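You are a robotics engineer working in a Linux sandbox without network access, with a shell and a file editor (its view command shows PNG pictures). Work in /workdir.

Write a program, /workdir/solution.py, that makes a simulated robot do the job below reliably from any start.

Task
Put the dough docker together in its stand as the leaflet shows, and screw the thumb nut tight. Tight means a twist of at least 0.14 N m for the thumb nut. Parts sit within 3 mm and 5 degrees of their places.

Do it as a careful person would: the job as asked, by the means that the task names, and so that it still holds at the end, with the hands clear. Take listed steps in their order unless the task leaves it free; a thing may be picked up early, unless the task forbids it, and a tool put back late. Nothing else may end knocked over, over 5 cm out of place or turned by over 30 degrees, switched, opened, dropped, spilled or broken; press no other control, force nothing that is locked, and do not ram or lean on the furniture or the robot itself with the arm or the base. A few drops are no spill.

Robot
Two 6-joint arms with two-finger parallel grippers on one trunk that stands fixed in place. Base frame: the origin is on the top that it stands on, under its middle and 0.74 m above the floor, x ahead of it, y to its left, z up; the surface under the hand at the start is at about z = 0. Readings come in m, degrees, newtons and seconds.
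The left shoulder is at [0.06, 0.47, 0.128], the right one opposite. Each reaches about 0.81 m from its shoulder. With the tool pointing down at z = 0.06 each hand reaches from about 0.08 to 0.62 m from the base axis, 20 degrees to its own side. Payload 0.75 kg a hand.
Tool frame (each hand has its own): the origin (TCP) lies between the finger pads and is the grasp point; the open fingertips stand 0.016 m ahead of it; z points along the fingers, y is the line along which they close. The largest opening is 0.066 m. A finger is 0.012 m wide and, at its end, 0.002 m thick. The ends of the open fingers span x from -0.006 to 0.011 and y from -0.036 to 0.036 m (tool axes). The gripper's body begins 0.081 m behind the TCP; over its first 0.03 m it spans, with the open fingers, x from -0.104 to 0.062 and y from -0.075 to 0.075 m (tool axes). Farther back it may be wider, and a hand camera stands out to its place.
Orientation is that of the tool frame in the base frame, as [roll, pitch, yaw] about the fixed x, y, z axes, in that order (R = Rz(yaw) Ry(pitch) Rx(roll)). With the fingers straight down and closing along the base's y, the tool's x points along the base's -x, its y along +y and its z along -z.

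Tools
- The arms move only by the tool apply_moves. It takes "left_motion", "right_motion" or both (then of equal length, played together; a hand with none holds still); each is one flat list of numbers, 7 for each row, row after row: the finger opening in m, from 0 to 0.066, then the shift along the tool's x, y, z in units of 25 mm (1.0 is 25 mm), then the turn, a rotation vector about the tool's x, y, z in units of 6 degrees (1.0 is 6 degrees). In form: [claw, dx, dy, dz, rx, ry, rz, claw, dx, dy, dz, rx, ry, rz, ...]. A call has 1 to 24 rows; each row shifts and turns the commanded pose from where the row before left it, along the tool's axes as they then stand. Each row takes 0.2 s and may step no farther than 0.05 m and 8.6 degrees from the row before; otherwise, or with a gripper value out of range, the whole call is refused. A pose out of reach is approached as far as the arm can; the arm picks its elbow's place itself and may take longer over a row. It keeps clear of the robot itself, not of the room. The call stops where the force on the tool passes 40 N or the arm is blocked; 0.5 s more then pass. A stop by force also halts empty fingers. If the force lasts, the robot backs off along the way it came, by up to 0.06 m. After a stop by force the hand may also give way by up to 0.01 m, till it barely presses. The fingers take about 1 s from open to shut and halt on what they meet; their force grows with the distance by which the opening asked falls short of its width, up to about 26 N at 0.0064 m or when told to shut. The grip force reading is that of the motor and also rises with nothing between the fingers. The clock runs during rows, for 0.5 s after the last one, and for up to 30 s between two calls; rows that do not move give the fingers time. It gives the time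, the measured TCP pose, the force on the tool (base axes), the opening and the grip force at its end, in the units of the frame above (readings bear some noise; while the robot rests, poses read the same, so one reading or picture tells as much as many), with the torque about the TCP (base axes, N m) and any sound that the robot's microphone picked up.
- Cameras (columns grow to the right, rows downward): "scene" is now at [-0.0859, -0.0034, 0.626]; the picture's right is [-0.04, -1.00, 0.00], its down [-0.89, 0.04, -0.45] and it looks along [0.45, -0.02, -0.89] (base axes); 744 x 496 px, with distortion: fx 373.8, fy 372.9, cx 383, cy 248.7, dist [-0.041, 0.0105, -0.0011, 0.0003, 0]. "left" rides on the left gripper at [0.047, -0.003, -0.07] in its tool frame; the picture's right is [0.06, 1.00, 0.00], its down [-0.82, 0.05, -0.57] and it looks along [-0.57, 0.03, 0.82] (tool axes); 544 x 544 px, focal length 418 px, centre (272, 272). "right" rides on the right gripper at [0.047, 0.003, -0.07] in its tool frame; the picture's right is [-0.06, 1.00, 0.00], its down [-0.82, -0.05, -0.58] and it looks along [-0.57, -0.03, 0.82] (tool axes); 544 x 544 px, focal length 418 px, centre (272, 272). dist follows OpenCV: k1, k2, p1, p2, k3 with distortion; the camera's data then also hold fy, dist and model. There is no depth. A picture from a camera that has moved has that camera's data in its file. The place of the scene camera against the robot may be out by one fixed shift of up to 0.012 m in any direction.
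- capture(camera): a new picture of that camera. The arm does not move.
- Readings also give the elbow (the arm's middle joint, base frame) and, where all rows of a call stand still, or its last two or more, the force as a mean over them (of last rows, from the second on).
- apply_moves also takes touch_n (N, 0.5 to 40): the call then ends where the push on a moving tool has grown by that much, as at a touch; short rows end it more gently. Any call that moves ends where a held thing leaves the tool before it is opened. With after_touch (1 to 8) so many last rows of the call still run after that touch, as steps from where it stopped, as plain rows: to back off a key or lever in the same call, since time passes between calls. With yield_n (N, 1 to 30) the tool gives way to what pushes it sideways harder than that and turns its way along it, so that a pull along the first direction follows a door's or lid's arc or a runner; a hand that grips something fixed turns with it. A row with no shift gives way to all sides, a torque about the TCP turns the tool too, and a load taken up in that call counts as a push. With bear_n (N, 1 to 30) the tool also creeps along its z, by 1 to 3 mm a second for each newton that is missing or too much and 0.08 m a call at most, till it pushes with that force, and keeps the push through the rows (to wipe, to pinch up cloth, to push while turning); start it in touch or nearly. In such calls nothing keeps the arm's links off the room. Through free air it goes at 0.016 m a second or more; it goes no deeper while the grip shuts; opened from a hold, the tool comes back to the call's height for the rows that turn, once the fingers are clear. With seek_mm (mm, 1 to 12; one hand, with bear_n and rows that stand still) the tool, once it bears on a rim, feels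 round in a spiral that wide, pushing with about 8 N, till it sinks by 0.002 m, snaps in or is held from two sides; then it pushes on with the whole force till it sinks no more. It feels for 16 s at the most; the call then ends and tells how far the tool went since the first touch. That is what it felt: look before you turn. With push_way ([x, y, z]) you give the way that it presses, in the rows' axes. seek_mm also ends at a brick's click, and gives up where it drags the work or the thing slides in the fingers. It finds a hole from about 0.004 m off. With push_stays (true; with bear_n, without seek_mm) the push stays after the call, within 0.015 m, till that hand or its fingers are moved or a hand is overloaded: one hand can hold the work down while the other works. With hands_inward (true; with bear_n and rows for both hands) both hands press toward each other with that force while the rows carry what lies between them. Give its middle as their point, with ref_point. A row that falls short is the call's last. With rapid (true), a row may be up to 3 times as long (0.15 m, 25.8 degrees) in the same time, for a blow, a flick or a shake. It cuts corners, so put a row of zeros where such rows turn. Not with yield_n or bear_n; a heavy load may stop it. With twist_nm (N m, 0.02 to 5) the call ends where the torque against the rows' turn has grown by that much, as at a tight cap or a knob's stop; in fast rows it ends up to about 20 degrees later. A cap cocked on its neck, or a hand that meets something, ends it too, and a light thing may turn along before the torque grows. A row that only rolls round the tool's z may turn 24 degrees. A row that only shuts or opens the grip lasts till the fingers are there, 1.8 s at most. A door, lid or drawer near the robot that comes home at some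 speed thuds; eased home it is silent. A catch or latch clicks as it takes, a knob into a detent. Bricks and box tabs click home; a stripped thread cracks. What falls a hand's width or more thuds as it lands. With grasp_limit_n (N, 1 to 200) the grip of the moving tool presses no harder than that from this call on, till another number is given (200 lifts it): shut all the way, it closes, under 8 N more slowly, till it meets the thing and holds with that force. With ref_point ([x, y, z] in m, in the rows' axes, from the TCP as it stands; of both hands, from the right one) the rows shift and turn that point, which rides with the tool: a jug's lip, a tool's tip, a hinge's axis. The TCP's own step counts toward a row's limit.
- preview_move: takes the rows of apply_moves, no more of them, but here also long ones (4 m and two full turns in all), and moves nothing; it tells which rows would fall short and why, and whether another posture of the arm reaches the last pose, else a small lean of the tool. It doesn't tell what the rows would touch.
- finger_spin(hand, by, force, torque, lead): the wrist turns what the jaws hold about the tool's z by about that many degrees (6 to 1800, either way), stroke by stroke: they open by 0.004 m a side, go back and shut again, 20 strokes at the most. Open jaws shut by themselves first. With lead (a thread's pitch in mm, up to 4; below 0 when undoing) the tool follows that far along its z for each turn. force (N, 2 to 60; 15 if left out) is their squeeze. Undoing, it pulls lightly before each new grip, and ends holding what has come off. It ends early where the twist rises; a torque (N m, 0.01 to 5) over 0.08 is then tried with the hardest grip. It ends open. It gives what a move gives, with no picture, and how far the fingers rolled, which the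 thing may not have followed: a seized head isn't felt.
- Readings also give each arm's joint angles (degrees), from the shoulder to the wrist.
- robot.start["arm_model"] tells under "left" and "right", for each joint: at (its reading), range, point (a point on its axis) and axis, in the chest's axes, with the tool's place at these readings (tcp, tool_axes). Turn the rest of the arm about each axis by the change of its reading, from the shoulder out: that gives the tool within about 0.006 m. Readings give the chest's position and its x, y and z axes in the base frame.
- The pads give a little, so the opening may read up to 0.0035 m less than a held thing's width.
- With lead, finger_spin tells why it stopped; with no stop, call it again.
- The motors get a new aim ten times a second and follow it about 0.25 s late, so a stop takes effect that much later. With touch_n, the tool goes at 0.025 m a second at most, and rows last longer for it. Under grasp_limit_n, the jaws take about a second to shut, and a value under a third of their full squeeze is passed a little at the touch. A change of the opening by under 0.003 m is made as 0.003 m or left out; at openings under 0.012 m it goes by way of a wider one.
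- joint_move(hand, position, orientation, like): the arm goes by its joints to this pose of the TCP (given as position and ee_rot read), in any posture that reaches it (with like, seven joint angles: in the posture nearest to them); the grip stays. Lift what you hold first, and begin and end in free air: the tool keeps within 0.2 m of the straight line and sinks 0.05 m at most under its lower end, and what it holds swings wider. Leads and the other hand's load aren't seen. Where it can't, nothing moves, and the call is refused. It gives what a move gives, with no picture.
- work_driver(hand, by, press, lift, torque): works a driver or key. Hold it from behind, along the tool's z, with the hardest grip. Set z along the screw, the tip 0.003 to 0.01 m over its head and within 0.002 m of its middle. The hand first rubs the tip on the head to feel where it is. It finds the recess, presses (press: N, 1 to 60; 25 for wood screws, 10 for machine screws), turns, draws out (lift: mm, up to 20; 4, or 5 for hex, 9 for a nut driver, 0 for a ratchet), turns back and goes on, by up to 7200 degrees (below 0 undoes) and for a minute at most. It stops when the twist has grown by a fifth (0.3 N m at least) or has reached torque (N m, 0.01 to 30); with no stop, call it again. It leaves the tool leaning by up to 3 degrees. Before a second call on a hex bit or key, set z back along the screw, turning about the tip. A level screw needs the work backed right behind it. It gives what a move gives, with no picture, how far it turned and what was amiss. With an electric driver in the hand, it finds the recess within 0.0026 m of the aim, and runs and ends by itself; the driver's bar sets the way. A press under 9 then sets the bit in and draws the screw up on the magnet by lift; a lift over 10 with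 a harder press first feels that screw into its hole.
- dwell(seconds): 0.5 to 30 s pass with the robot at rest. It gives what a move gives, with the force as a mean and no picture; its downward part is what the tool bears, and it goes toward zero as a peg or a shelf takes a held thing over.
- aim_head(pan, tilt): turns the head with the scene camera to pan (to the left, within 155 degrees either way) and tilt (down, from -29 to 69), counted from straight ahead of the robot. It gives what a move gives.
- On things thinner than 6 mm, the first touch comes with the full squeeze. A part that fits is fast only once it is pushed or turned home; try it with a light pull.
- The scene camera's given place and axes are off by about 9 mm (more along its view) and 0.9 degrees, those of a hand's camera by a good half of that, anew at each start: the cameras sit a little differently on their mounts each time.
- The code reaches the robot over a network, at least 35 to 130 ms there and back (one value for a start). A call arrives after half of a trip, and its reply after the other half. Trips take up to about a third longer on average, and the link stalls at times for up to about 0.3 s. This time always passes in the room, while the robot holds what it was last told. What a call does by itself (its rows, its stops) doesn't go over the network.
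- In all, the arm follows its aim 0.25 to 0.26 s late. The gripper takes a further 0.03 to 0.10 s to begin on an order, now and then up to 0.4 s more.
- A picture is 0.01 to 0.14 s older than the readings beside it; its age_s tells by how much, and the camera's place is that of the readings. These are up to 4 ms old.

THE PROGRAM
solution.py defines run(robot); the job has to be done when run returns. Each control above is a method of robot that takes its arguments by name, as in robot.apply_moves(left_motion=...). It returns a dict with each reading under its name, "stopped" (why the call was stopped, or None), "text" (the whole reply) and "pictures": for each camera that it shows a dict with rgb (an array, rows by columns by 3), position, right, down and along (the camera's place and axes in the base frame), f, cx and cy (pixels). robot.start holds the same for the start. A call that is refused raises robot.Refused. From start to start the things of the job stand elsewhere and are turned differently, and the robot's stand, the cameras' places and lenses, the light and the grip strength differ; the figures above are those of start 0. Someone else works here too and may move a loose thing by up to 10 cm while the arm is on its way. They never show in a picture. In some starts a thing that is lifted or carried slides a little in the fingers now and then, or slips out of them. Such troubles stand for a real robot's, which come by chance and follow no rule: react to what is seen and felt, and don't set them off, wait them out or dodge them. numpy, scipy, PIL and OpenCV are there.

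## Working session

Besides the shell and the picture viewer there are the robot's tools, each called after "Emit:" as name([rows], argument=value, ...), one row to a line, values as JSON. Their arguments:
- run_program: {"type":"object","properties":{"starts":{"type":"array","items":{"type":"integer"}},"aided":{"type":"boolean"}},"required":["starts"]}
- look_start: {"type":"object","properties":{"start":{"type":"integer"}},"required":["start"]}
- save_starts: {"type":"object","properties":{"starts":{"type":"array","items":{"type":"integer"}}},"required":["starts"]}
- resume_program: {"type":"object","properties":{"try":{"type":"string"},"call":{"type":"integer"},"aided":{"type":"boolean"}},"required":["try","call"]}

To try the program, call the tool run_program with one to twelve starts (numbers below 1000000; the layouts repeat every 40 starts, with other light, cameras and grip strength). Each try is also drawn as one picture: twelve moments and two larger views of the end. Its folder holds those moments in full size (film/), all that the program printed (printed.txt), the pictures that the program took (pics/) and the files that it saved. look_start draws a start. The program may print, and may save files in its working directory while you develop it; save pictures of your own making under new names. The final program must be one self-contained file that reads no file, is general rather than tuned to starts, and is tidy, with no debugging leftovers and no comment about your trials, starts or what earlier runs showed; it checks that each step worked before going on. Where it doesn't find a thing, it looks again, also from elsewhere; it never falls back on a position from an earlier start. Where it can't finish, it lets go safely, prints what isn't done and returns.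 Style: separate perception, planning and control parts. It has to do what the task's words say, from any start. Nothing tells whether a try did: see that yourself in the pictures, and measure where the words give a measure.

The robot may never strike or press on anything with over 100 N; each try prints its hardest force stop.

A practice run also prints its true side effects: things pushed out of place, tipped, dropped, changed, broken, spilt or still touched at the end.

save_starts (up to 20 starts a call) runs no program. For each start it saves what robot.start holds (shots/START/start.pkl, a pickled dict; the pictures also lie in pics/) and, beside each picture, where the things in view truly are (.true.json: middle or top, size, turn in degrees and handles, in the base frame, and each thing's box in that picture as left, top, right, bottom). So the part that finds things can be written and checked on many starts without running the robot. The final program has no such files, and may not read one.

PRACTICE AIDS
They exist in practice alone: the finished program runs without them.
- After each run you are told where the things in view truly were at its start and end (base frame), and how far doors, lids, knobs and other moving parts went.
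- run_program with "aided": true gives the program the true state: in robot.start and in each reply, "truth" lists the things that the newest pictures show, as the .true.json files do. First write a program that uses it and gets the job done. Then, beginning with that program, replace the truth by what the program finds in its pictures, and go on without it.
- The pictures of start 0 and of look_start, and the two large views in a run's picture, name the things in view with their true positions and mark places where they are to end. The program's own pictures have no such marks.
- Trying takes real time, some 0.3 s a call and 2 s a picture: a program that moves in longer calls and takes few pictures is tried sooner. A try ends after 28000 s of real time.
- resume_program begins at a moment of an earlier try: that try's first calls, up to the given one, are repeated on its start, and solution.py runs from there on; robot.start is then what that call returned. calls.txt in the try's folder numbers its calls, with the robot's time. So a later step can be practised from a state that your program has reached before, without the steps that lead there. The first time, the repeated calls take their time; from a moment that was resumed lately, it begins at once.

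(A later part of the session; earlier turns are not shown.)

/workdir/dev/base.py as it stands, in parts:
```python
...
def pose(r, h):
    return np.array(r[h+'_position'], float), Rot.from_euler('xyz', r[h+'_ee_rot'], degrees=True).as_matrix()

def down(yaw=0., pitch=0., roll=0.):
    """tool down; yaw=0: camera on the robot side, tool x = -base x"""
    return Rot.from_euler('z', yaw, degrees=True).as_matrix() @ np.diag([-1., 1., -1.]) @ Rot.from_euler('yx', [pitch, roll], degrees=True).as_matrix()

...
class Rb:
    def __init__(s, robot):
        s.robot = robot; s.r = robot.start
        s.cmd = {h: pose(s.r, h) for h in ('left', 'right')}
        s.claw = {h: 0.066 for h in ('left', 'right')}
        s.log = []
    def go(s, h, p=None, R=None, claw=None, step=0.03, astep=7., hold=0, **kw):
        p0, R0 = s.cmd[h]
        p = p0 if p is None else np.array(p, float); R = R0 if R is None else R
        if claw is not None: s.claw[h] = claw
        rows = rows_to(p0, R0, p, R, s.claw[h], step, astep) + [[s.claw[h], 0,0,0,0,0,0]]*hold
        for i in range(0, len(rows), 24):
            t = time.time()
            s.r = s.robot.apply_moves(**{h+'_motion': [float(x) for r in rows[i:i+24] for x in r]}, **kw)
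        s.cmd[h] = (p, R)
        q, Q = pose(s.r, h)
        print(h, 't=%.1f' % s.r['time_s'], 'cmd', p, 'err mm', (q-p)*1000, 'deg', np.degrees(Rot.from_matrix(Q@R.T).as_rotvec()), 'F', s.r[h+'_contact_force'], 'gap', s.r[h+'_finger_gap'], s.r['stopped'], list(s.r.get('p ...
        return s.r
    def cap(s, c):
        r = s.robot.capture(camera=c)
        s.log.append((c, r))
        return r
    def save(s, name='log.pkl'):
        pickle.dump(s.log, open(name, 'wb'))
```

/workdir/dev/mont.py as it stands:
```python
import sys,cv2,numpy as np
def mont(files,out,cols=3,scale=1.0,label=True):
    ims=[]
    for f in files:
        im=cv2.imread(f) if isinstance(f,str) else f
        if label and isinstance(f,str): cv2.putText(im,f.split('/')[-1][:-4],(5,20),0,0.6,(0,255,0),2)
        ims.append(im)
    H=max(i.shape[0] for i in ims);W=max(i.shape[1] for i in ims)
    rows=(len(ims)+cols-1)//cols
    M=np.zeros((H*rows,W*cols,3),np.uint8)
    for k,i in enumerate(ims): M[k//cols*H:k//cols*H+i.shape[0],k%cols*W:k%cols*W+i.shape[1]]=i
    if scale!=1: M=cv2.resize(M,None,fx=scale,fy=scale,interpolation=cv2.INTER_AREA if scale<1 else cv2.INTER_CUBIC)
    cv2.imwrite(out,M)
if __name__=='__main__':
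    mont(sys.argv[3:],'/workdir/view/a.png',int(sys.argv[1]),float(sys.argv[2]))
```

```bash
cd /workdir/runs/ && cat $(ls -d * | tail -1)/map.txt
```

```text
yaw -90 z 0.02 x from 0.28 by -0.015
 0.050 .........############## the arm would meet the robot's body; short by 0.014 m and 0.0 degrees; no clear posture reaches the last pose from here)
 0.120 ..........############# the arm would meet the robot's body; short by 0.013 m and 0.0 degrees; no clear posture reaches the last pose from here)
 0.190 ...........############ the arm would meet the robot's body; short by 0.012 m and 0.0 degrees; no clear posture reaches the last pose from here)
 0.260 ............########### the arm would meet the robot's body; short by 0.01 m and 0.0 degrees; no clear posture reaches the last pose from here)
 0.330 .............########## the arm would meet the robot's body; short by 0.009 m and 0.0 degrees; no clear posture reaches the last pose from here)
 0.400 ....################### the arm would meet the robot's body; short by 0.006 m and 0.0 degrees; no clear posture reaches the last pose from here)
yaw -90 z 0.15 x from 0.28 by -0.015
 0.050 .........############## the arm would meet the robot's body; short by 0.015 m and 0.0 degrees; no clear posture reaches the last pose from here)
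 0.120 ..........############# the arm would meet the robot's body; short by 0.014 m and 0.0 degrees; no clear posture reaches the last pose from here)
 0.190 ...........############ the arm would meet the robot's body; short by 0.013 m and 0.0 degrees; no clear posture reaches the last pose from here)
 0.260 ............########### the arm would meet the robot's body; short by 0.011 m and 0.0 degrees; no clear posture reaches the last pose from here)
 0.330 .............########## the arm would meet the robot's body; short by 0.009 m and 0.0 degrees; no clear posture reaches the last pose from here)
 0.400 ..............######### the arm would meet the robot's body; short by 0.008 m and 0.0 degrees; no clear posture reaches the last pose from here)
left [0.075, 0.027, 0.06] ('#', "the arm would meet the robot's body; short by 0.127 m and 18.0 degrees; no clear posture reaches the last pose from here; it does with the tool turned by [0.0, 30.0, -1.0] degrees about the base axes)")
left [0.07, 0.2, 0.1] ('#', "the arm would meet the robot's body; short by 0.061 m and 13.0 degrees; no clear posture reaches the last pose from here; it does with the tool turned by [0.0, 30.0, -1.0] degrees about the base axes)")
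left [0.03, 0.2, 0.1] ('#', "the arm would meet the robot's body; short by 0.101 m and 19.0 degrees; no clear posture reaches the last pose from here; it does with the tool turned by [0.0, 30.0, -1.0] degrees about the base axes)")
left [-0.03, 0.2, 0.1] ('#', "the arm would meet the robot's body; short by 0.16 m and 24.0 degrees; no clear posture reaches the last pose from here)")
left [-0.1, 0.25, 0.1] ('#', "the arm would meet the robot's body; short by 0.221 m and 27.0 degrees; no clear posture reaches the last pose from here)")
left [-0.15, 0.35, 0.1] ('#', "the arm would meet the robot's body; short by 0.27 m and 29.0 degrees; no clear posture reaches the last pose from here)")
right [0.075, -0.027, 0.06] ('#', "the arm would meet the robot's body; short by 0.125 m and 18.0 degrees; no clear posture reaches the last pose from here; it does with the tool turned by [0.0, 30.0, 1.0] degrees about the base axes)")
right [0.07, -0.2, 0.1] ('#', "the arm would meet the robot's body; short by 0.06 m and 13.0 degrees; no clear posture reaches the last pose from here; it does with the tool turned by [-21.0, 21.0, 0.0] degrees about the base axes)")
right [0.03, -0.2, 0.1] ('#', "the arm would meet the robot's body; short by 0.101 m and 19.0 degrees; no clear posture reaches the last pose from here; it does with the tool turned by [0.0, 30.0, 1.0] degrees about the base axes)")
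right [-0.03, -0.2, 0.1] ('#', "the arm would meet the robot's body; short by 0.161 m and 24.0 degrees; no clear posture reaches the last pose from here)")
right [-0.1, -0.25, 0.1] ('#', "the arm would meet the robot's body; short by 0.223 m and 27.0 degrees; no clear posture reaches the last pose from here)")
right [-0.15, -0.35, 0.1] ('#', "the arm would meet the robot's body; short by 0.271 m and 29.0 degrees; no clear posture reaches the last pose from here)")
refused left [0.07, 0.2, 0.15] it found no way there; nothing moved
refused left [-0.03, 0.2, 0.15] it found no way there; nothing moved
refused right [0.07, 0.2, 0.15] it found no way there; nothing moved
refused right [-0.03, 0.2, 0.15] it found no way there; nothing moved
time_s: 8.4
left_position: [0.249, 0.25, 0.1971]
left_ee_rot: [-179.8, -0.6, 135.3]
left_contact_force: [3.2, -5.1, 1.3]
left_ft_torque: [0.13, 0.03, -0.02]
left_finger_gap: 0.0659
left_finger_force: 0.1
left_joint angles: [49.2, -12.3, 0.0, 109.3, 0.2, 83.6, 4.4]
left_elbow: [0.0561, 0.4739, 0.4341]
right_position: [0.12, -0.2277, 0.1621]
right_ee_rot: [-179.6, -0.3, -102.8]
right_contact_force: [1.7, 7.7, 2.0]
right_ft_torque: [-0.19, 0.09, -0.08]
right_finger_gap: 0.0659
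right_finger_force: 0.1
right_joint angles: [76.4, -19.0, 0.0, 122.3, -0.4, 76.9, -0.8]
right_elbow: [0.0499, -0.51, 0.431]
right hand out of reach, approached as far as the arm can: row 6 (row 6: the arm would meet the robot's body; short by 0.025 m and 6.0 degrees)
right joints allow a turn about the tool's z of: [170.0, -170.0]
chest position: [0.0002, 0.0001, 0.1279]
chest axes: [[1.0, 0.0, 0.0], [0.0, 1.0, 0.0], [0.0, 0.0, 1.0]]
head pan, tilt: [-2.6, 63.1]
```

```bash
cd /workdir && cat > dev/layouts.py <<'EOF'
import json,numpy as np
def parts(s):
    t=json.load(open(f'/workdir/shots/{s}/pics/000_scene.true.json'))['things']
    return [x for x in t if x['name'] in('pin wheel','spacer ring','end bush','thumb nut')]
EOF
python3 -c "
import sys;sys.path.insert(0,'dev')
from layouts import *
import cv2
im=np.full((900,1700,3),255,np.uint8)
def px(x,y): return int(850-y*1600),int(650-x*1600)
col={'pin wheel':(200,100,0),'spacer ring':(0,0,220),'end bush':(0,0,0),'thumb nut':(0,170,220)}
a=np.radians(76.2)
need=[]
for s in range(40):
    row=[]
    for p in parts(s):
        x,y,z=p['centre']
        d=-( (x-0.06)*np.sin(a)-(0.47-abs(y))*np.cos(a))
        th=np.degrees(np.arcsin(np.clip(d/0.2,0,1)))
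        row.append(th)
        cv2.circle(im,px(x,y),5,col[p['name']],-1 if p['tilt']<3 else 1)
        if p['tilt']>80: cv2.circle(im,px(x,y),9,col[p['name']],1)
    need.append(sorted(row)[::-1])
for sg in(1,-1):
    cv2.circle(im,px(0.06,0.47*sg),160,(0,0,0),1)
    for th in (0,20,30,40,50,60):
        o=0.2*np.sin(np.radians(th))/np.sin(a)
        cv2.line(im,px(0.06-o,0.47*sg),px(0.06-o+0.47/np.tan(a),0),(0,150,0),1)
        cv2.putText(im,str(th),px(0.06-o+0.47/np.tan(a),0),0,0.5,(0,0,0))
cv2.circle(im,px(0,0),60,(0,0,0),1)
cv2.imwrite('view/a.png',cv2.resize(im,None,fx=0.75,fy=0.75,interpolation=cv2.INTER_AREA))
need=np.array(need)
print(np.round(need[:,0]));print([(t,(need>t).sum()) for t in (0,10,20,30,35,40,45,50,55)])
"
```

```text
[45. 36. 29. 36. 42. 17. 30. 43. 31. 24. 32. 53. 27. 45. 25. 40. 40. 34.
 35. 49. 22. 35. 28. 34. 17. 45. 53. 27. 23. 37. 35. 52. 43. 17. 42. 34.
 32. 29. 49. 32.]
[(0, np.int64(227)), (10, np.int64(159)), (20, np.int64(106)), (30, np.int64(59)), (35, np.int64(30)), (40, np.int64(17)), (45, np.int64(7)), (50, np.int64(3)), (55, np.int64(0))]
```

View /workdir/view/a.png

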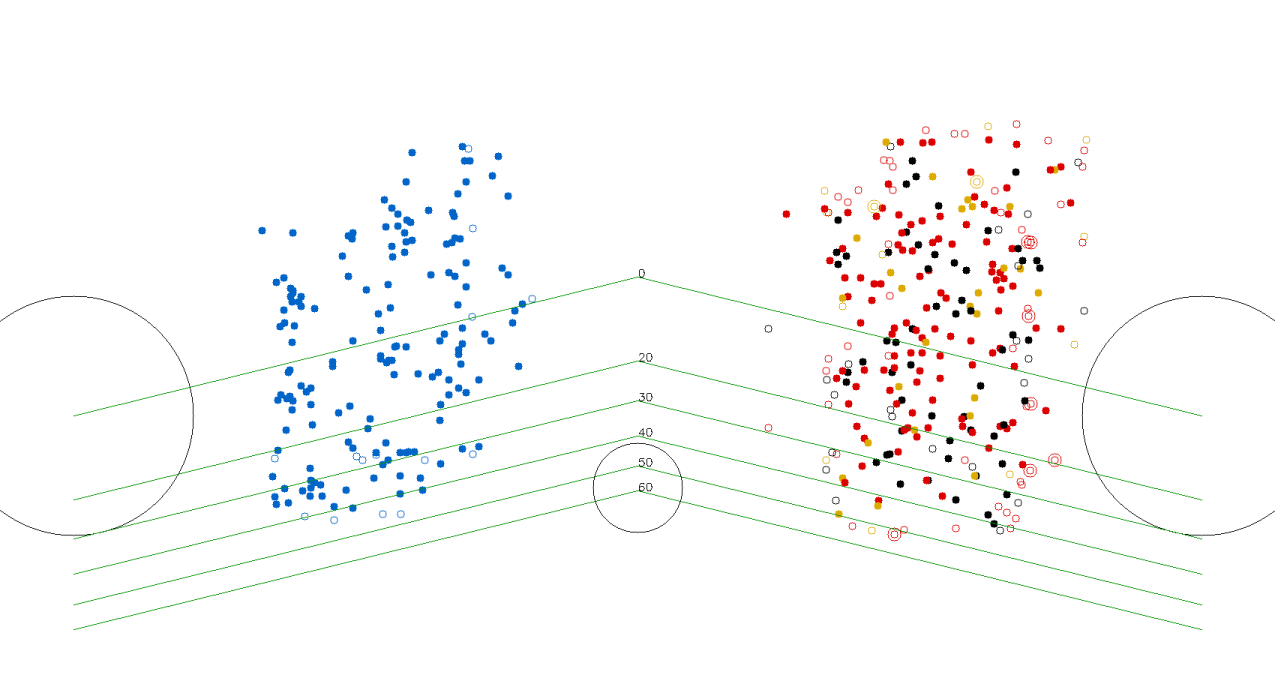

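```bash
cd /workdir && python3 - <<'EOF'
import re
s=open('dev/base.py').read()
s=s.replace("s.log.append((c, r))","s.log.append((c, r['pictures'][c], {k: v for k, v in s.r.items() if k not in ('pictures', 'text')}))")
s=s.replace("print(h, 't=%.1f'","if s.verbose or 'out of reach' in s.r['text'] or s.r['stopped']: print(h, 't=%.1f'").replace("s.log = []","s.log = []; s.verbose = True")
s=s.replace("s.r['stopped'], list(s.r.get('pictures', {})))","s.r['stopped'], 'SHORT' if 'out of reach' in s.r['text'] else '')")
open('dev/base.py','w').write(s)
EOF
cat dev/base.py > solution.py && cat >> solution.py <<'EOF'

def run(robot):
    b = Rb(robot); b.verbose = False
    b.go('left', [0.22, 0.25, 0.25], down(-45))
    b.go('right', [0.22, -0.25, 0.25], down(45))
    # gripper portraits
    b.go('left', [0.2, 0.14, 0.27], down(-90, -55))
    for yaw in (0, 90, -90):
        b.go('right', [0.2, -0.12, 0.2], down(yaw), claw=0.03, hold=2)
        b.cap('left'); b.cap('right')
    b.go('right', [0.22, -0.25, 0.25], down(45), claw=0.066)
    b.go('left', [0.22, 0.25, 0.25], down(-45))
    b.cap('scene')
    for h, sg in (('left', 1), ('right', -1)):
        for p, yaw, pitch in (([0.2,0.24,0.2],0,0), ([0.17,0.24,0.2],0,20), ([0.1,0.24,0.18],0,35), ([0.05,0.22,0.12],0,35), ([0.02,0.22,0.08],0,35),
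                              ([0.1,0.2,0.1],-45,30), ([0.18,0.24,0.1],-90,0), ([0.18,0.24,0.15],-90,30), ([0.18,0.24,0.15],-135,0), ([0.18,0.24,0.12],-179,0), ([0.12,0.24,0.12],-179,-20),
                              ([0.18,0.24,0.2],-90,0), ([0.18,0.2,0.2],0,0), ([0.15,0.2,0.14],45,30), ([0.2,0.18,0.14],70,30), ([0.2,0.1,0.22],45,30), ([0.167,0.06*sg,0.2],45,30), ([0.167,0.06*sg,0.2],0,30), ([0.2,0.06*sg,0.2],-45,0), ([0.2,0.06*sg,0.2],-90,0)):
            b.go(h, [p[0], p[1]*sg, p[2]], down(yaw*sg, pitch), hold=2)
            b.cap(h)
        b.go(h, [0.22, 0.25*sg, 0.25], down(-45*sg))
    b.save()
EOF
```

```text
(no output)
```

Emit:
run_program(starts=[0,9])

```text
start 0: the program ran to its end; ended at 123 s after 98 calls; force stops 0; side effects: none; picture: runs/007_start0/film.png
truly, at the start (base frame, m): end bush middle [0.09, -0.158, 0.009], turned 36.0 degrees; pin wheel middle [-0.022, 0.212, 0.013], turned 72.0 degrees; spacer ring middle [0.133, -0.214, 0.013], turned -12.0 degrees; pin wheel middle [-0.008, 0.302, 0.014], turned 21.0 degrees; spacer ring middle [0.054, -0.313, 0.013], turned -81.0 degrees; pin wheel middle [0.069, 0.164, 0.014], turned 89.0 degrees; spacer ring middle [0.199, -0.312, 0.013], turned 81.0 degrees; pin wheel middle [0.162, 0.287, 0.014], turned -90.0 degrees; spacer ring middle [-0.021, -0.308, 0.01], turned -62.0 degrees; pin wheel middle [0.203, 0.159, 0.014], turned -170.0 degrees; end bush middle [0.073, -0.22, 0.013], turned 73.0 degrees; thumb nut middle [0.008, -0.171, 0.017], turned -114.0 degrees; dough docker leaflet middle [0.389, 0.037, 0.133], turned -87.0 degrees; docker handle middle [0.167, -0.024, 0.084], turned -90.0 degrees; docker stand middle [0.167, -0.01, 0.045], turned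 -90.0 degrees; blue wheel board middle [0.117, 0.24, 0.004], turned -90.0 degrees
truly, at the end (base frame, m): end bush middle [0.09, -0.158, 0.009], turned 36.0 degrees; pin wheel middle [-0.022, 0.212, 0.013], turned 72.0 degrees; spacer ring middle [0.133, -0.214, 0.013], turned -12.0 degrees; pin wheel middle [-0.008, 0.302, 0.014], turned 21.0 degrees; spacer ring middle [0.054, -0.313, 0.013], turned -81.0 degrees; pin wheel middle [0.069, 0.164, 0.014], turned 89.0 degrees; spacer ring middle [0.199, -0.312, 0.013], turned 81.0 degrees; pin wheel middle [0.162, 0.287, 0.014], turned -90.0 degrees; spacer ring middle [-0.021, -0.308, 0.01], turned -62.0 degrees; pin wheel middle [0.203, 0.159, 0.014], turned -170.0 degrees; end bush middle [0.073, -0.22, 0.013], turned 73.0 degrees; thumb nut middle [0.008, -0.171, 0.017], turned -114.0 degrees; docker handle middle [0.167, -0.024, 0.084], turned -90.0 degrees; blue wheel board middle [0.117, 0.24, 0.004], turned -90.0 degrees; docker stand middle [0.167, -0.01, 0.045], turned -90.0 degrees; dough docker leaflet middle [0.389, 0.037, 0.133], turned -87.0 degrees
right t=117.5 cmd [0.167 0.06  0.2  ] err mm [ 1.2 -2.   0.2] deg [-0.1322 -0.5922 -8.6504] F [-3.0, -8.1, -0.6] gap 0.0659 None SHORT
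right t=118.4 cmd [0.2  0.06 0.2 ] err mm [-31.1  -2.   -8.9] deg [-10.4537  28.0406 -51.2206] F [0.2, -0.6, -0.7] gap 0.0659 None SHORT
right t=123.4 cmd [ 0.22 -0.25  0.25] err mm [-136.6  281.1   24.6] deg [ -7.1385  30.8512 -29.1393] F [0.1, 7.1, 7.0] gap 0.0659 stopped in row 8 (right hand): the arm was blocked (arm near the robot's body); the commanded pose is now the measured one SHORT

start 9: the program ran to its end; ended at 121 s after 98 calls; force stops 0; side effects: none; picture: runs/007_start9/film.png
truly, at the start (base frame, m): end bush middle [0.088, -0.174, 0.013], turned 57.0 degrees; pin wheel middle [0.033, 0.237, 0.014], turned -39.0 degrees; spacer ring middle [0.287, -0.238, 0.013], turned 76.0 degrees; pin wheel middle [0.137, 0.294, 0.014], turned 156.0 degrees; spacer ring middle [0.179, -0.302, 0.013], turned -7.0 degrees; pin wheel middle [0.169, 0.208, 0.014], turned 83.0 degrees; spacer ring middle [0.189, -0.16, 0.013], turned 29.0 degrees; pin wheel middle [0.212, 0.287, 0.014], turned -90.0 degrees; spacer ring middle [0.132, -0.248, 0.013], turned -75.0 degrees; pin wheel middle [0.255, 0.193, 0.014], turned -90.0 degrees; end bush middle [0.085, -0.286, 0.013], turned -151.0 degrees; thumb nut middle [0.232, -0.27, 0.017], turned -74.0 degrees; docker handle middle [0.217, -0.024, 0.084], turned -90.0 degrees; dough docker leaflet middle [0.432, -0.01, 0.133], turned -95.0 degrees; docker stand middle [0.217, -0.01, 0.045], turned -90.0 degrees; blue wheel board middle [0.167, 0.24, 0.004], turned -90.0 degrees
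truly, at the end (base frame, m): end bush middle [0.088, -0.174, 0.013], turned 57.0 degrees; pin wheel middle [0.033, 0.237, 0.014], turned -39.0 degrees; spacer ring middle [0.287, -0.238, 0.013], turned 76.0 degrees; pin wheel middle [0.137, 0.294, 0.014], turned 156.0 degrees; spacer ring middle [0.179, -0.302, 0.013], turned -7.0 degrees; pin wheel middle [0.169, 0.208, 0.014], turned 83.0 degrees; spacer ring middle [0.189, -0.16, 0.013], turned 29.0 degrees; pin wheel middle [0.212, 0.287, 0.014], turned -90.0 degrees; spacer ring middle [0.132, -0.248, 0.013], turned -75.0 degrees; pin wheel middle [0.255, 0.193, 0.014], turned -90.0 degrees; end bush middle [0.085, -0.286, 0.013], turned -151.0 degrees; thumb nut middle [0.232, -0.27, 0.017], turned -74.0 degrees; docker handle middle [0.217, -0.024, 0.084], turned -90.0 degrees; blue wheel board middle [0.167, 0.24, 0.004], turned -90.0 degrees; docker stand middle [0.217, -0.01, 0.045], turned -90.0 degrees; dough docker leaflet middle [0.432, -0.01, 0.133], turned -95.0 degrees
right t=115.9 cmd [0.167 0.06  0.2  ] err mm [ 0.5 -1.5 -2.9] deg [-0.2971 -0.4797 -8.3511] F [-1.5, -3.8, -1.3] gap 0.066 None SHORT
right t=116.7 cmd [0.2  0.06 0.2 ] err mm [-32.3  -4.    1.4] deg [ -9.6385  28.3031 -50.8872] F [-1.8, -4.7, 0.0] gap 0.066 None SHORT
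right t=121.3 cmd [ 0.22 -0.25  0.25] err mm [-131.7  281.5   23.4] deg [ -6.4651  30.9283 -27.6336] F [1.6, 6.9, 6.2] gap 0.066 stopped in row 7 (right hand): the arm was blocked (arm near the robot's body); the commanded pose is now the measured one SHORT
```

```bash
cd /workdir/runs/007_start0 && cut -c1-250 printed.txt; ls pics | grep png | head -14 | tr '\n' ' '; cd pics; python3 /workdir/dev/mont.py 3 1 $(ls *left.png | sed -n 2,4p)
```

```text
right t=117.5 cmd [0.167 0.06  0.2  ] err mm [ 1.2 -2.   0.2] deg [-0.1322 -0.5922 -8.6504] F [-3.0, -8.1, -0.6] gap 0.0659 None SHORT
right t=118.4 cmd [0.2  0.06 0.2 ] err mm [-31.1  -2.   -8.9] deg [-10.4537  28.0406 -51.2206] F [0.2, -0.6, -0.7] gap 0.0659 None SHORT
right t=123.4 cmd [ 0.22 -0.25  0.25] err mm [-136.6  281.1   24.6] deg [ -7.1385  30.8512 -29.1393] F [0.1, 7.1, 7.0] gap 0.0659 stopped in row 8 (right hand): the arm was blocked (arm near the robot's body); the commanded pose is now the measured o
000_left.png 000_right.png 000_scene.png 006_left.png 007_right.png 010_left.png 011_right.png 015_left.png 016_right.png 020_scene.png 022_left.png 024_left.png 027_left.png 029_left.png 
```

View /workdir/view/a.png

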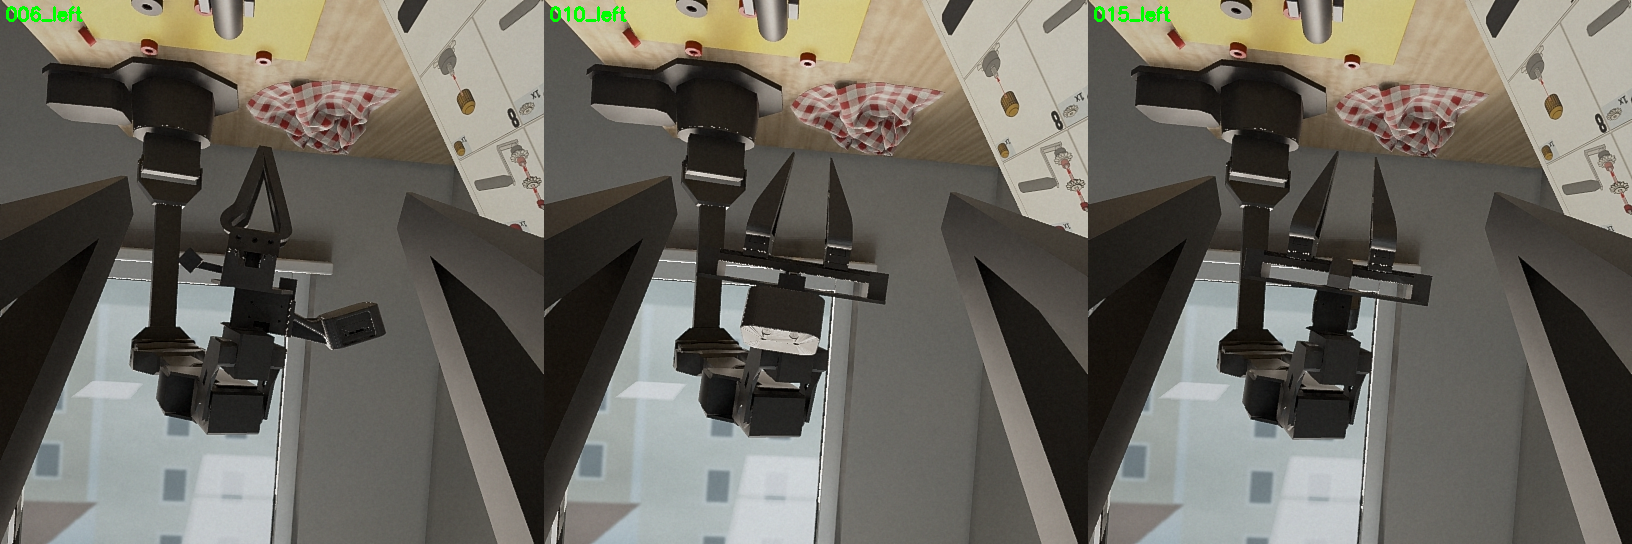

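```bash
cd /workdir && cat > dev/u.py <<'EOF'
import sys,pickle,json,cv2,numpy as np
sys.path.insert(0,'/workdir/dev')
from scipy.spatial.transform import Rotation as Rot
from base import pose,down
from mont import mont
np.set_printoptions(precision=4,suppress=True,linewidth=170)
def camRp(p): return np.array([p['right'],p['down'],p['along']]).T,np.array(p['position'])
def proj(p,X):
    R,t=camRp(p);c=(X-t)@R
    return np.stack([p['cx']+p['f']*c[...,0]/c[...,2],p['cy']+p['f']*c[...,1]/c[...,2]],-1)
EOF
python3 -c "
import sys;sys.path.insert(0,'dev')
from u import *
L=pickle.load(open('runs/007_start0/log.pkl','rb'))
outs=[]
for k,ax in ((0,0),(4,1)):
    c,p,r=L[k]
    t,R=pose(r,'right')
    u,v=np.meshgrid(np.arange(-0.14,0.1,0.0004),np.arange(-0.26,0.05,0.0004))
    X=t+u[...,None]*R[:,ax]+v[...,None]*R[:,2]
    m=proj(p,X).astype(np.float32)
    im=cv2.remap(p['rgb'][:,:,::-1].copy(),m[...,0],m[...,1],cv2.INTER_CUBIC)
    im=(255*(im/255.)**0.6).astype(np.uint8)
    for a in np.arange(-0.14,0.1,0.02):
        x=int(round((a+0.14)/0.0004));cv2.line(im,(x,0),(x,im.shape[0]),(0,255,0),1);cv2.putText(im,'%d'%round(a*1000),(x+2,12),0,0.4,(0,0,255))
    for a in np.arange(-0.26,0.05,0.02):
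        y=int(round((a+0.26)/0.0004));cv2.line(im,(0,y),(im.shape[1],y),(0,255,0),1);cv2.putText(im,'%d'%round(a*1000),(2,y-2),0,0.4,(0,0,255))
    outs.append(im)
cv2.imwrite('view/a.png',np.hstack(outs))
"
```

```text
(no output)
```

View /workdir/view/a.png

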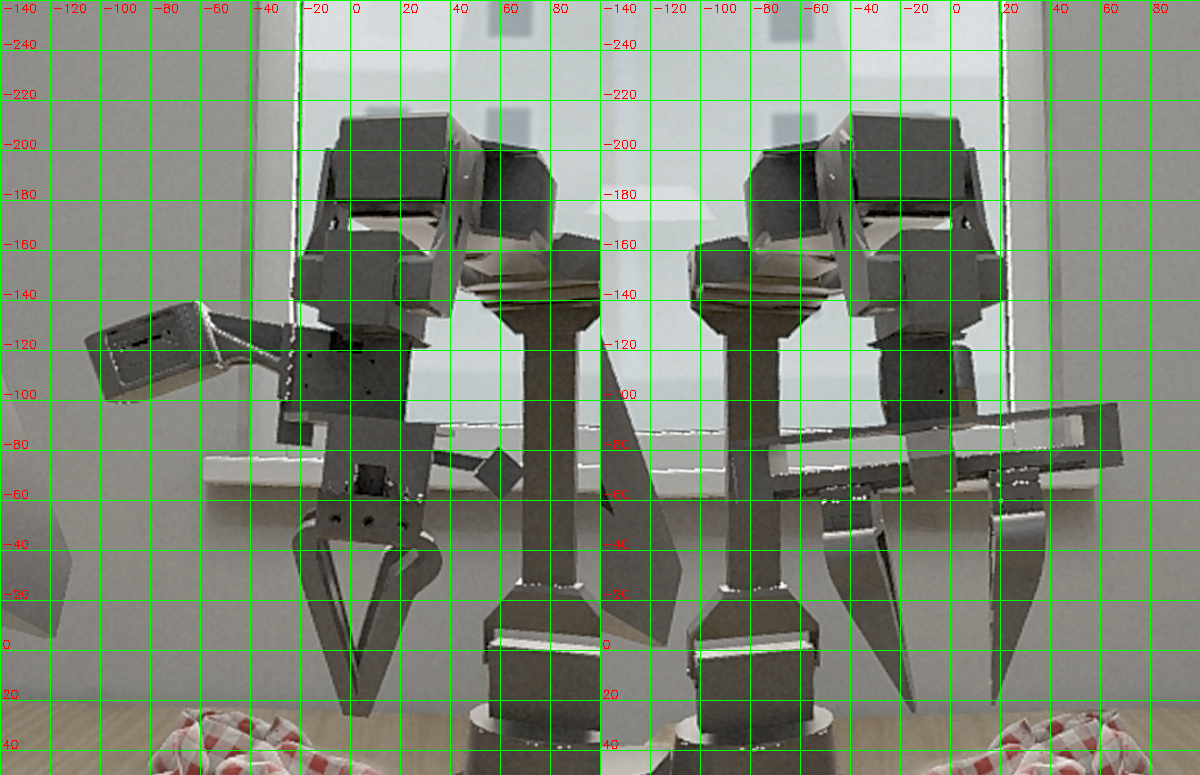

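```bash
cd /workdir/runs/007_start0/pics; python3 /workdir/dev/mont.py 5 0.58 $(ls *right.png | sed -n 5,24p)
```

```text
(no output)
```

View /workdir/view/a.png

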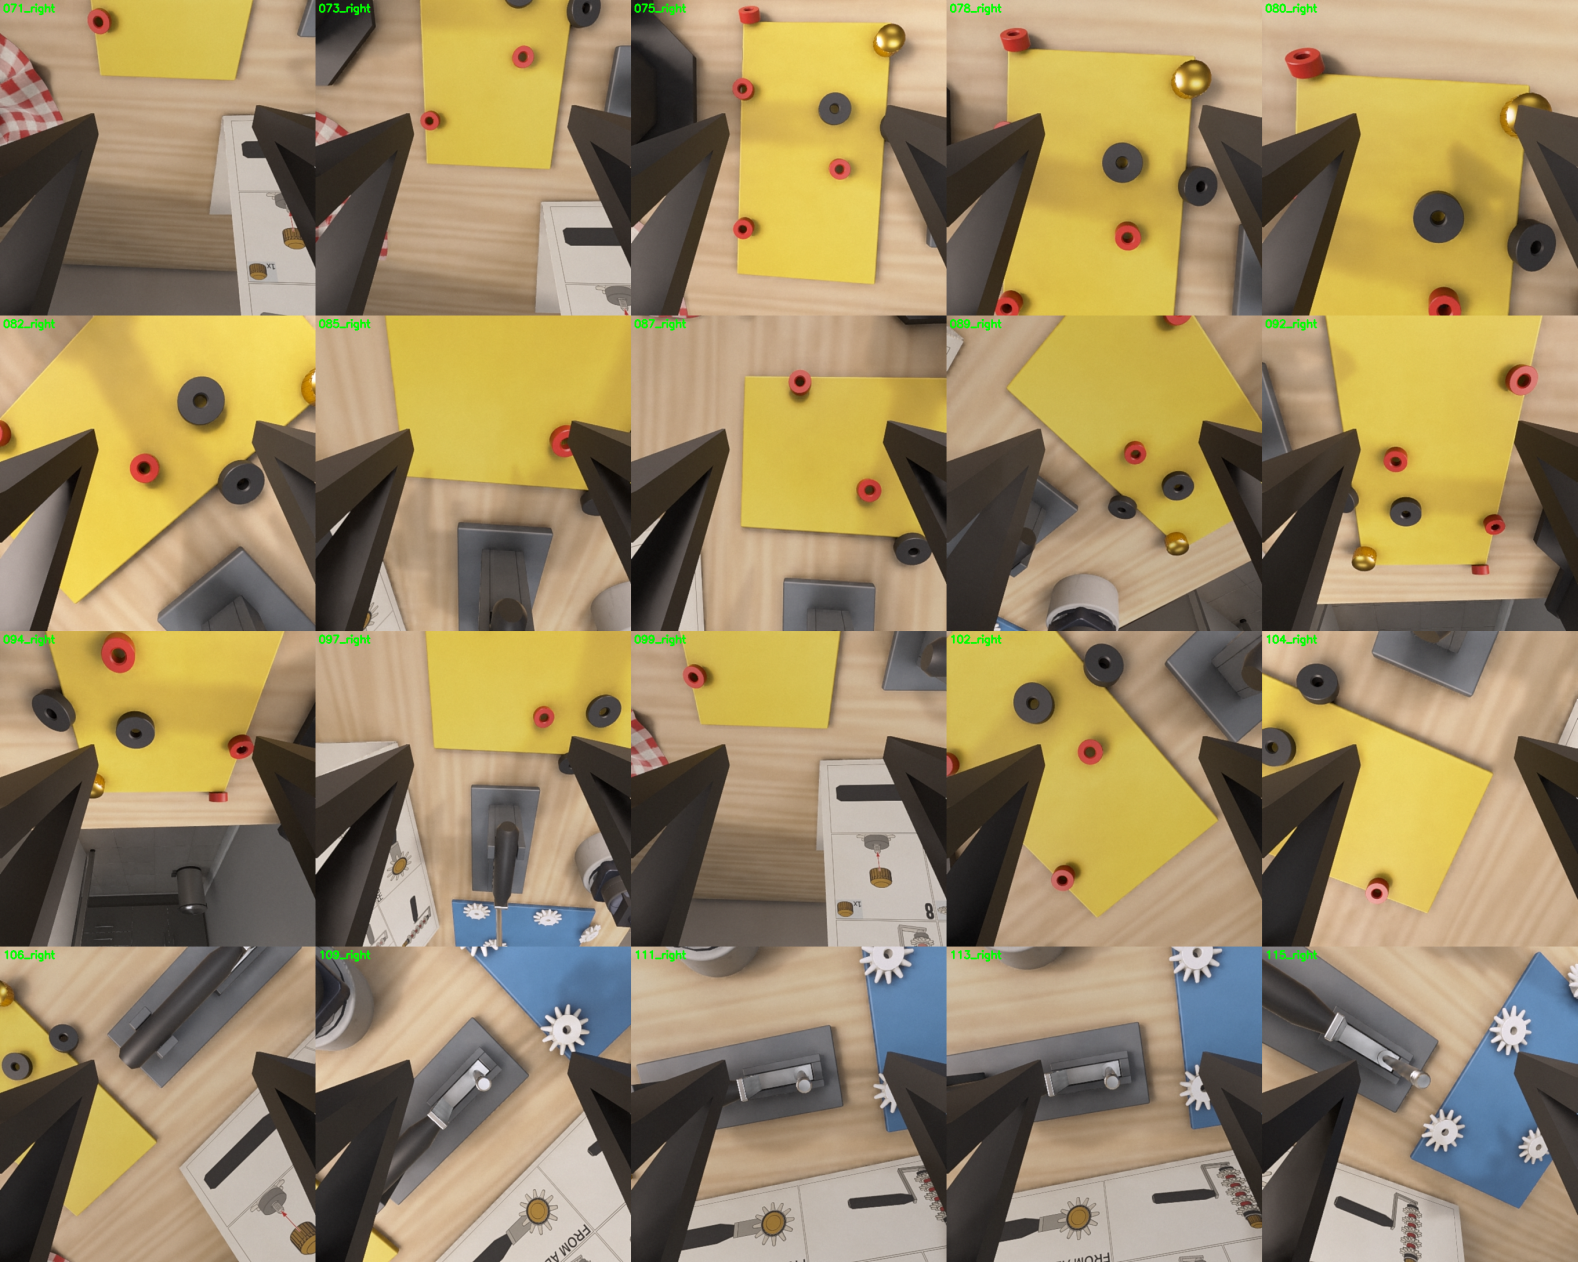

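```bash
cd /workdir && cat dev/base.py > solution.py && cat >> solution.py <<'EOF'

def look(b, h, target, yaw, pitch, back, via=0.12):
    R = down(yaw, pitch)
    p = np.array(target) - R[:, 2]*back
    b.go(h, [p[0], p[1], max(p[2], via)], R)
    b.go(h, p, R, hold=2)
    b.cap(h)

def run(robot):
    b = Rb(robot); b.verbose = False
    b.go('left', [0.22, 0.25, 0.25], down(-45))
    b.go('right', [0.22, -0.25, 0.25], down(45))
    tip = [0.217, 0.06, 0.155]
    look(b, 'left', tip, -90, -45, 0.035, 0.2)
    look(b, 'left', [0.217, 0.06, 0.05], -90, -35, 0.1, 0.17)
    look(b, 'left', tip, -90, 0, 0.03, 0.2)
    look(b, 'left', [0.212, 0.287, 0.014], -90, 30, 0.04, 0.2)
    look(b, 'left', [0.169, 0.208, 0.014], -150, -30, 0.045, 0.1)
    b.go('left', [0.2, 0.25, 0.15], down(-90))
    for g in (0.066, 0.05, 0.03, 0.02, 0.0):
        b.go('left', claw=g, hold=5); b.cap('left')
    for t in ([0.232, -0.27, 0.017], [0.189, -0.16, 0.013], [0.088, -0.174, 0.013]):
        look(b, 'right', t, 30, 28, 0.04)
        look(b, 'right', t, 150 if t[0]<0.2 else 100, -30, 0.045)
    b.save()
EOF
```

```text
(no output)
```

Emit:
run_program(starts=[9])

```text
start 9: the program ran to its end; ended at 66 s after 46 calls; force stops 1, the hardest at 51 N; side effects: none; picture: runs/008_start9/film.png
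truly, at the start (base frame, m): end bush middle [0.088, -0.174, 0.013], turned 57.0 degrees; pin wheel middle [0.033, 0.237, 0.014], turned -39.0 degrees; spacer ring middle [0.287, -0.238, 0.013], turned 76.0 degrees; pin wheel middle [0.137, 0.294, 0.014], turned 156.0 degrees; spacer ring middle [0.179, -0.302, 0.013], turned -7.0 degrees; pin wheel middle [0.169, 0.208, 0.014], turned 83.0 degrees; spacer ring middle [0.189, -0.16, 0.013], turned 29.0 degrees; pin wheel middle [0.212, 0.287, 0.014], turned -90.0 degrees; spacer ring middle [0.132, -0.248, 0.013], turned -75.0 degrees; pin wheel middle [0.255, 0.193, 0.014], turned -90.0 degrees; end bush middle [0.085, -0.286, 0.013], turned -151.0 degrees; thumb nut middle [0.232, -0.27, 0.017], turned -74.0 degrees; docker handle middle [0.217, -0.024, 0.084], turned -90.0 degrees; dough docker leaflet middle [0.432, -0.01, 0.133], turned -95.0 degrees; docker stand middle [0.217, -0.01, 0.045], turned -90.0 degrees; blue wheel board middle [0.167, 0.24, 0.004], turned -90.0 degrees
truly, at the end (base frame, m): end bush middle [0.088, -0.174, 0.013], turned 57.0 degrees; pin wheel middle [0.033, 0.237, 0.014], turned -39.0 degrees; spacer ring middle [0.287, -0.238, 0.013], turned 76.0 degrees; pin wheel middle [0.137, 0.294, 0.014], turned 156.0 degrees; pin wheel middle [0.169, 0.208, 0.014], turned 83.0 degrees; spacer ring middle [0.189, -0.16, 0.013], turned 29.0 degrees; pin wheel middle [0.212, 0.287, 0.014], turned -90.0 degrees; spacer ring middle [0.132, -0.248, 0.013], turned -75.0 degrees; pin wheel middle [0.255, 0.193, 0.014], turned -90.0 degrees; end bush middle [0.085, -0.286, 0.013], turned -151.0 degrees; yellow parts board middle [0.157, -0.232, 0.004], turned -84.0 degrees; blue wheel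 board middle [0.167, 0.24, 0.004], turned -90.0 degrees; docker handle middle [0.217, -0.024, 0.084], turned -90.0 degrees; docker stand middle [0.217, -0.01, 0.045], turned -90.0 degrees; dough docker leaflet middle [0.436, -0.01, 0.133], turned -94.0 degrees; napkin middle [0.362, -0.521, 0.016], its own corners [[0.403, -0.553, 0.001], [0.351, -0.612, 0.016], [0.258, -0.491, 0.001], [0.46, -0.395, 0.001]], 34% lying open
right t=47.6 cmd [ 0.2053 -0.1506  0.0483] err mm [ 2.037   2.5106 31.9821] deg [ 3.2939 -0.0752  2.1868] F [-1.6, -4.2, -0.4] gap 0.066 stopped in row 5 (right hand): the force on the tool passed its limit at 51 N (the readings are from after the stop); the commanded pose is now the measured one
```

```bash
cd /workdir && python3 -c "
import sys;sys.path.insert(0,'dev')
from u import *
L=pickle.load(open('runs/008_start9/log.pkl','rb'))
ims=[cv2.resize(L[k][1]['rgb'][60:300,152:392,::-1],None,fx=1.6,fy=1.6,interpolation=cv2.INTER_CUBIC) for k in (0,1,2,3,4,8,10,11,12,13,14,15)]
mont(ims,'view/a.png',4)
"
```

```text
(no output)
```

View /workdir/view/a.png

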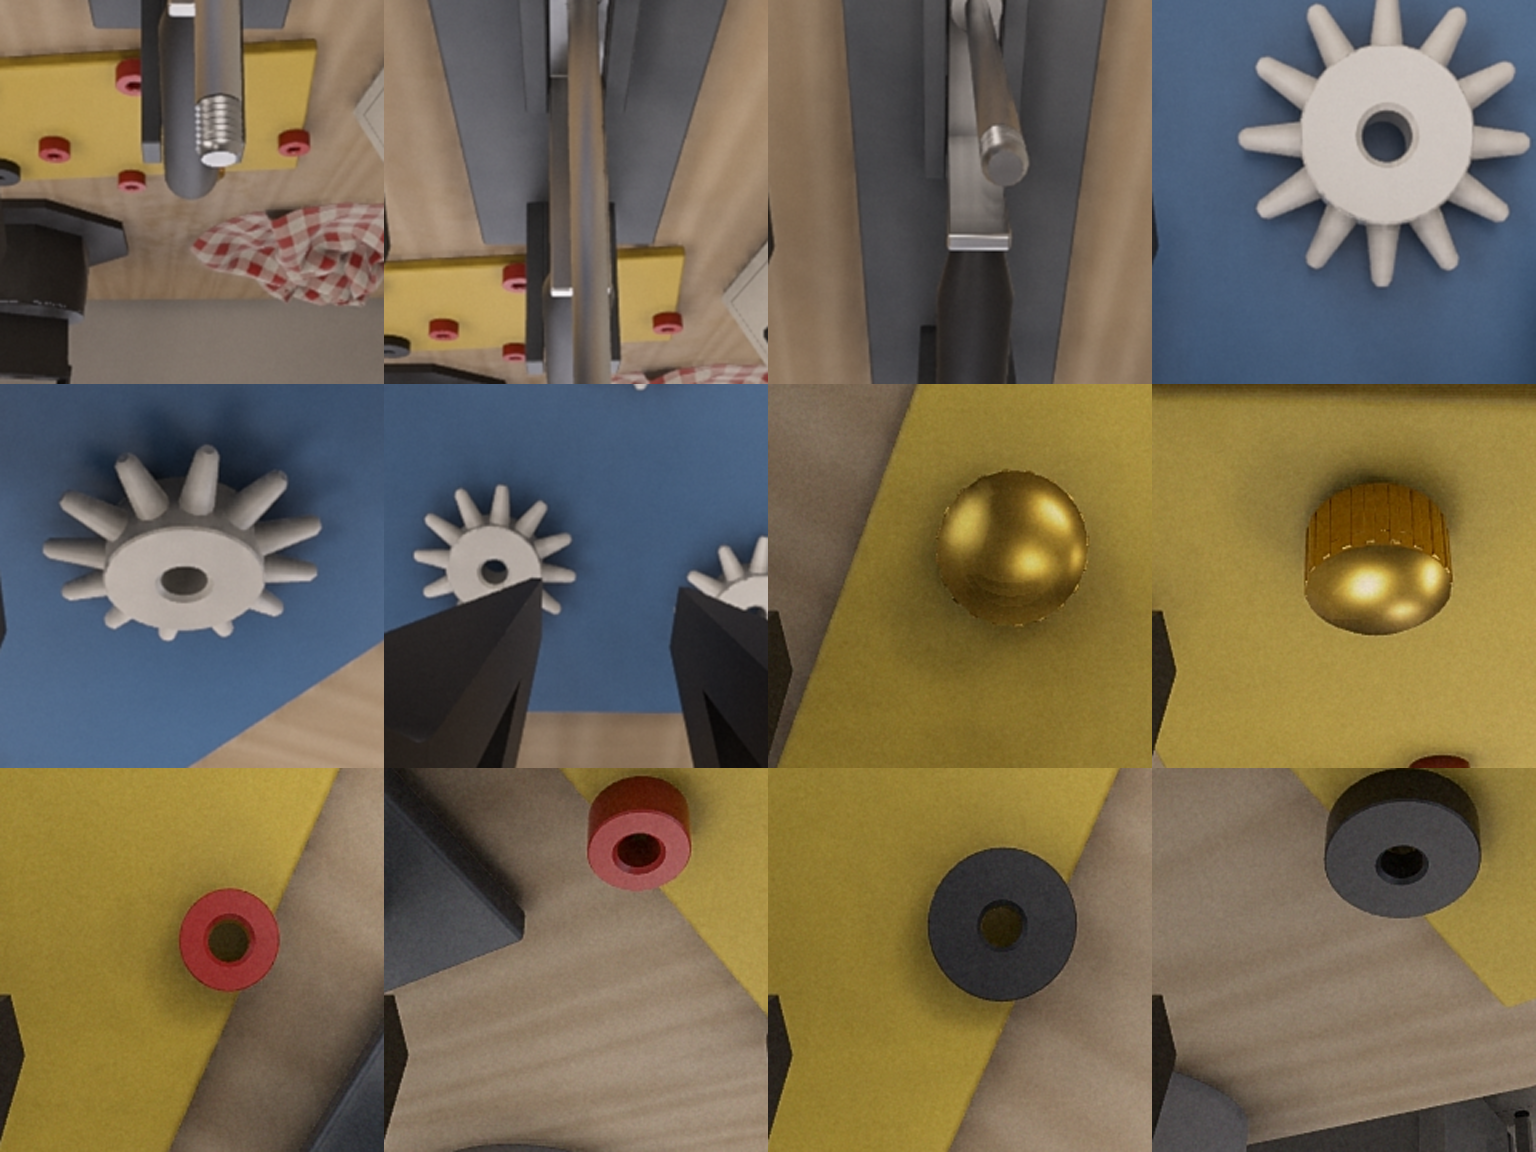

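```bash
cd /workdir
cat > dev/kin.py <<'EOF'
import numpy as np
from scipy.spatial.transform import Rotation as Rot
def rv(v): return Rot.from_rotvec(v).as_matrix()
def chain(h,q):
    """q: 6 angles rad -> axes, points, tool p,R (left formulas, mirrored for right)"""
    q1,q2,q4,q5,q6,q7=q
    S=np.array([0.06,0.47,0.128])
    R1=rv([0,0,-q1]); a2=R1[:,1]
    R2=R1@rv([0,q2,0]); E=S+R2@[0.06,0,0.3]
    R4=R2@rv([0,q4,0]); W=E+R4@[0,0,0.3]
    R5=R4@rv([0,0,-q5]); R6=R5@rv([0,q6,0]); R7=R6@rv([0,0,-q7])
    ax=np.array([[0,0,-1.],a2,a2,-R4[:,2],R5[:,1],-R6[:,2]]); pt=np.array([S,S,E,W,W,W])
    p=W+0.2*R7[:,2]; R=R7
    if h=='right':
        M=np.diag([1.,-1,1]); ax=-ax@M; pt=pt@M; p=M@p; R=M@R@M
    return ax,pt,p,R
def getq(r,h):
    a=np.radians(r[h+'_joint angles']); return a[[0,1,3,4,5,6]]
EOF
python3 -c "
import sys;sys.path.insert(0,'dev')
from u import *;from kin import *
L=pickle.load(open('runs/007_start0/log.pkl','rb'))
for c,p,r in L[7::4]:
    if c=='scene':continue
    ax,pt,P,R=chain(c,getq(r,c)); t,Q=pose(r,c)
    Rc,tc=camRp(p)
    print(c,(P-t)*1000,np.degrees(Rot.from_matrix(R@Q.T).as_rotvec()),'cam in tool',Q.T@(tc-t)*1000,np.degrees(Rot.from_matrix(Q.T@Rc).as_rotvec()),p['age_s'])
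"
```

```text
left [-0.0989 -0.4686 -0.0889] [ 0.0529  0.1156 -0.0877] cam in tool [ 47.4088  -2.839  -70.0032] [-28.0782 -26.3639  83.6648] 0.035
left [ 0.0664 -0.5723 -0.0282] [-0.0741  0.0187  0.0226] cam in tool [ 47.2339  -2.7153 -69.667 ] [-28.0865 -26.3932  83.6106] 0.021
left [ 0.2823  0.1734 -0.26  ] [ 0.1325 -0.0788 -0.0386] cam in tool [ 47.1693  -3.0705 -69.9672] [-28.0218 -26.4477  83.5938] 0.029
left [ 0.3136 -0.1593 -0.391 ] [-0.0022  0.0372 -0.0214] cam in tool [ 47.436   -2.6216 -69.6449] [-28.0466 -26.3599  83.6541] 0.02
left [ 0.3102 -0.4937 -0.5925] [-0.0661 -0.0247 -0.0545] cam in tool [ 47.2481  -2.3544 -69.8316] [-28.0823 -26.3866  83.6444] 0.039
right [ 0.111   0.634  -0.3921] [ 0.0522  0.0846 -0.0106] cam in tool [ 47.6966   1.9832 -69.5   ] [-26.8609 -28.4372  90.2686] 0.052
right [-0.3688 -0.1363 -0.1777] [0.0197 0.0984 0.1002] cam in tool [ 47.1992   1.4575 -69.2318] [-26.7957 -28.4454  90.2323] 0.038
right [ 0.4857  0.5361 -0.0045] [-0.0664 -0.0116  0.0223] cam in tool [ 47.5857   3.4235 -69.5365] [-26.9978 -28.5379  90.1764] 0.049
right [ 0.1023  0.1817 -0.1581] [-0.0063 -0.0033  0.1216] cam in tool [ 47.937    1.8424 -69.4459] [-26.9093 -28.4486  90.1859] 0.053
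right [-0.5725  0.6234 -0.7463] [-0.0284  0.0403  0.1551] cam in tool [ 47.0298   2.1274 -69.7602] [-26.8027 -28.5091  90.1974] 0.041
```

```bash
cd /workdir && python3 -c "
import sys;sys.path.insert(0,'dev')
from u import *;from kin import *
for c in ('left','right'):
    A=[];ims=[]
    for s in range(40):
        d=pickle.load(open(f'shots/{s}/start.pkl','rb'));p=d['pictures'][c]
        t,Q=pose(d,c);Rc,tc=camRp(p)
        A.append(np.r_[Q.T@(tc-t)*1000,np.degrees(Rot.from_matrix(Q.T@Rc).as_rotvec())])
        if s<12 and c=='left': ims.append(p['rgb'][130:290,70:470,::-1].copy())
    A=np.array(A);print(c,A.mean(0),A.std(0))
    if ims: mont(ims,'view/a.png',3)
"
```

```text
left [ 47.2751  -2.8253 -69.8523 -28.099  -26.4619  83.6145] [0.3546 0.2009 0.2074 0.0636 0.0684 0.0603]
right [ 47.4749   2.8785 -69.2226 -26.8793 -28.5515  90.2103] [0.8839 0.8438 0.7882 0.0612 0.0665 0.0571]
```

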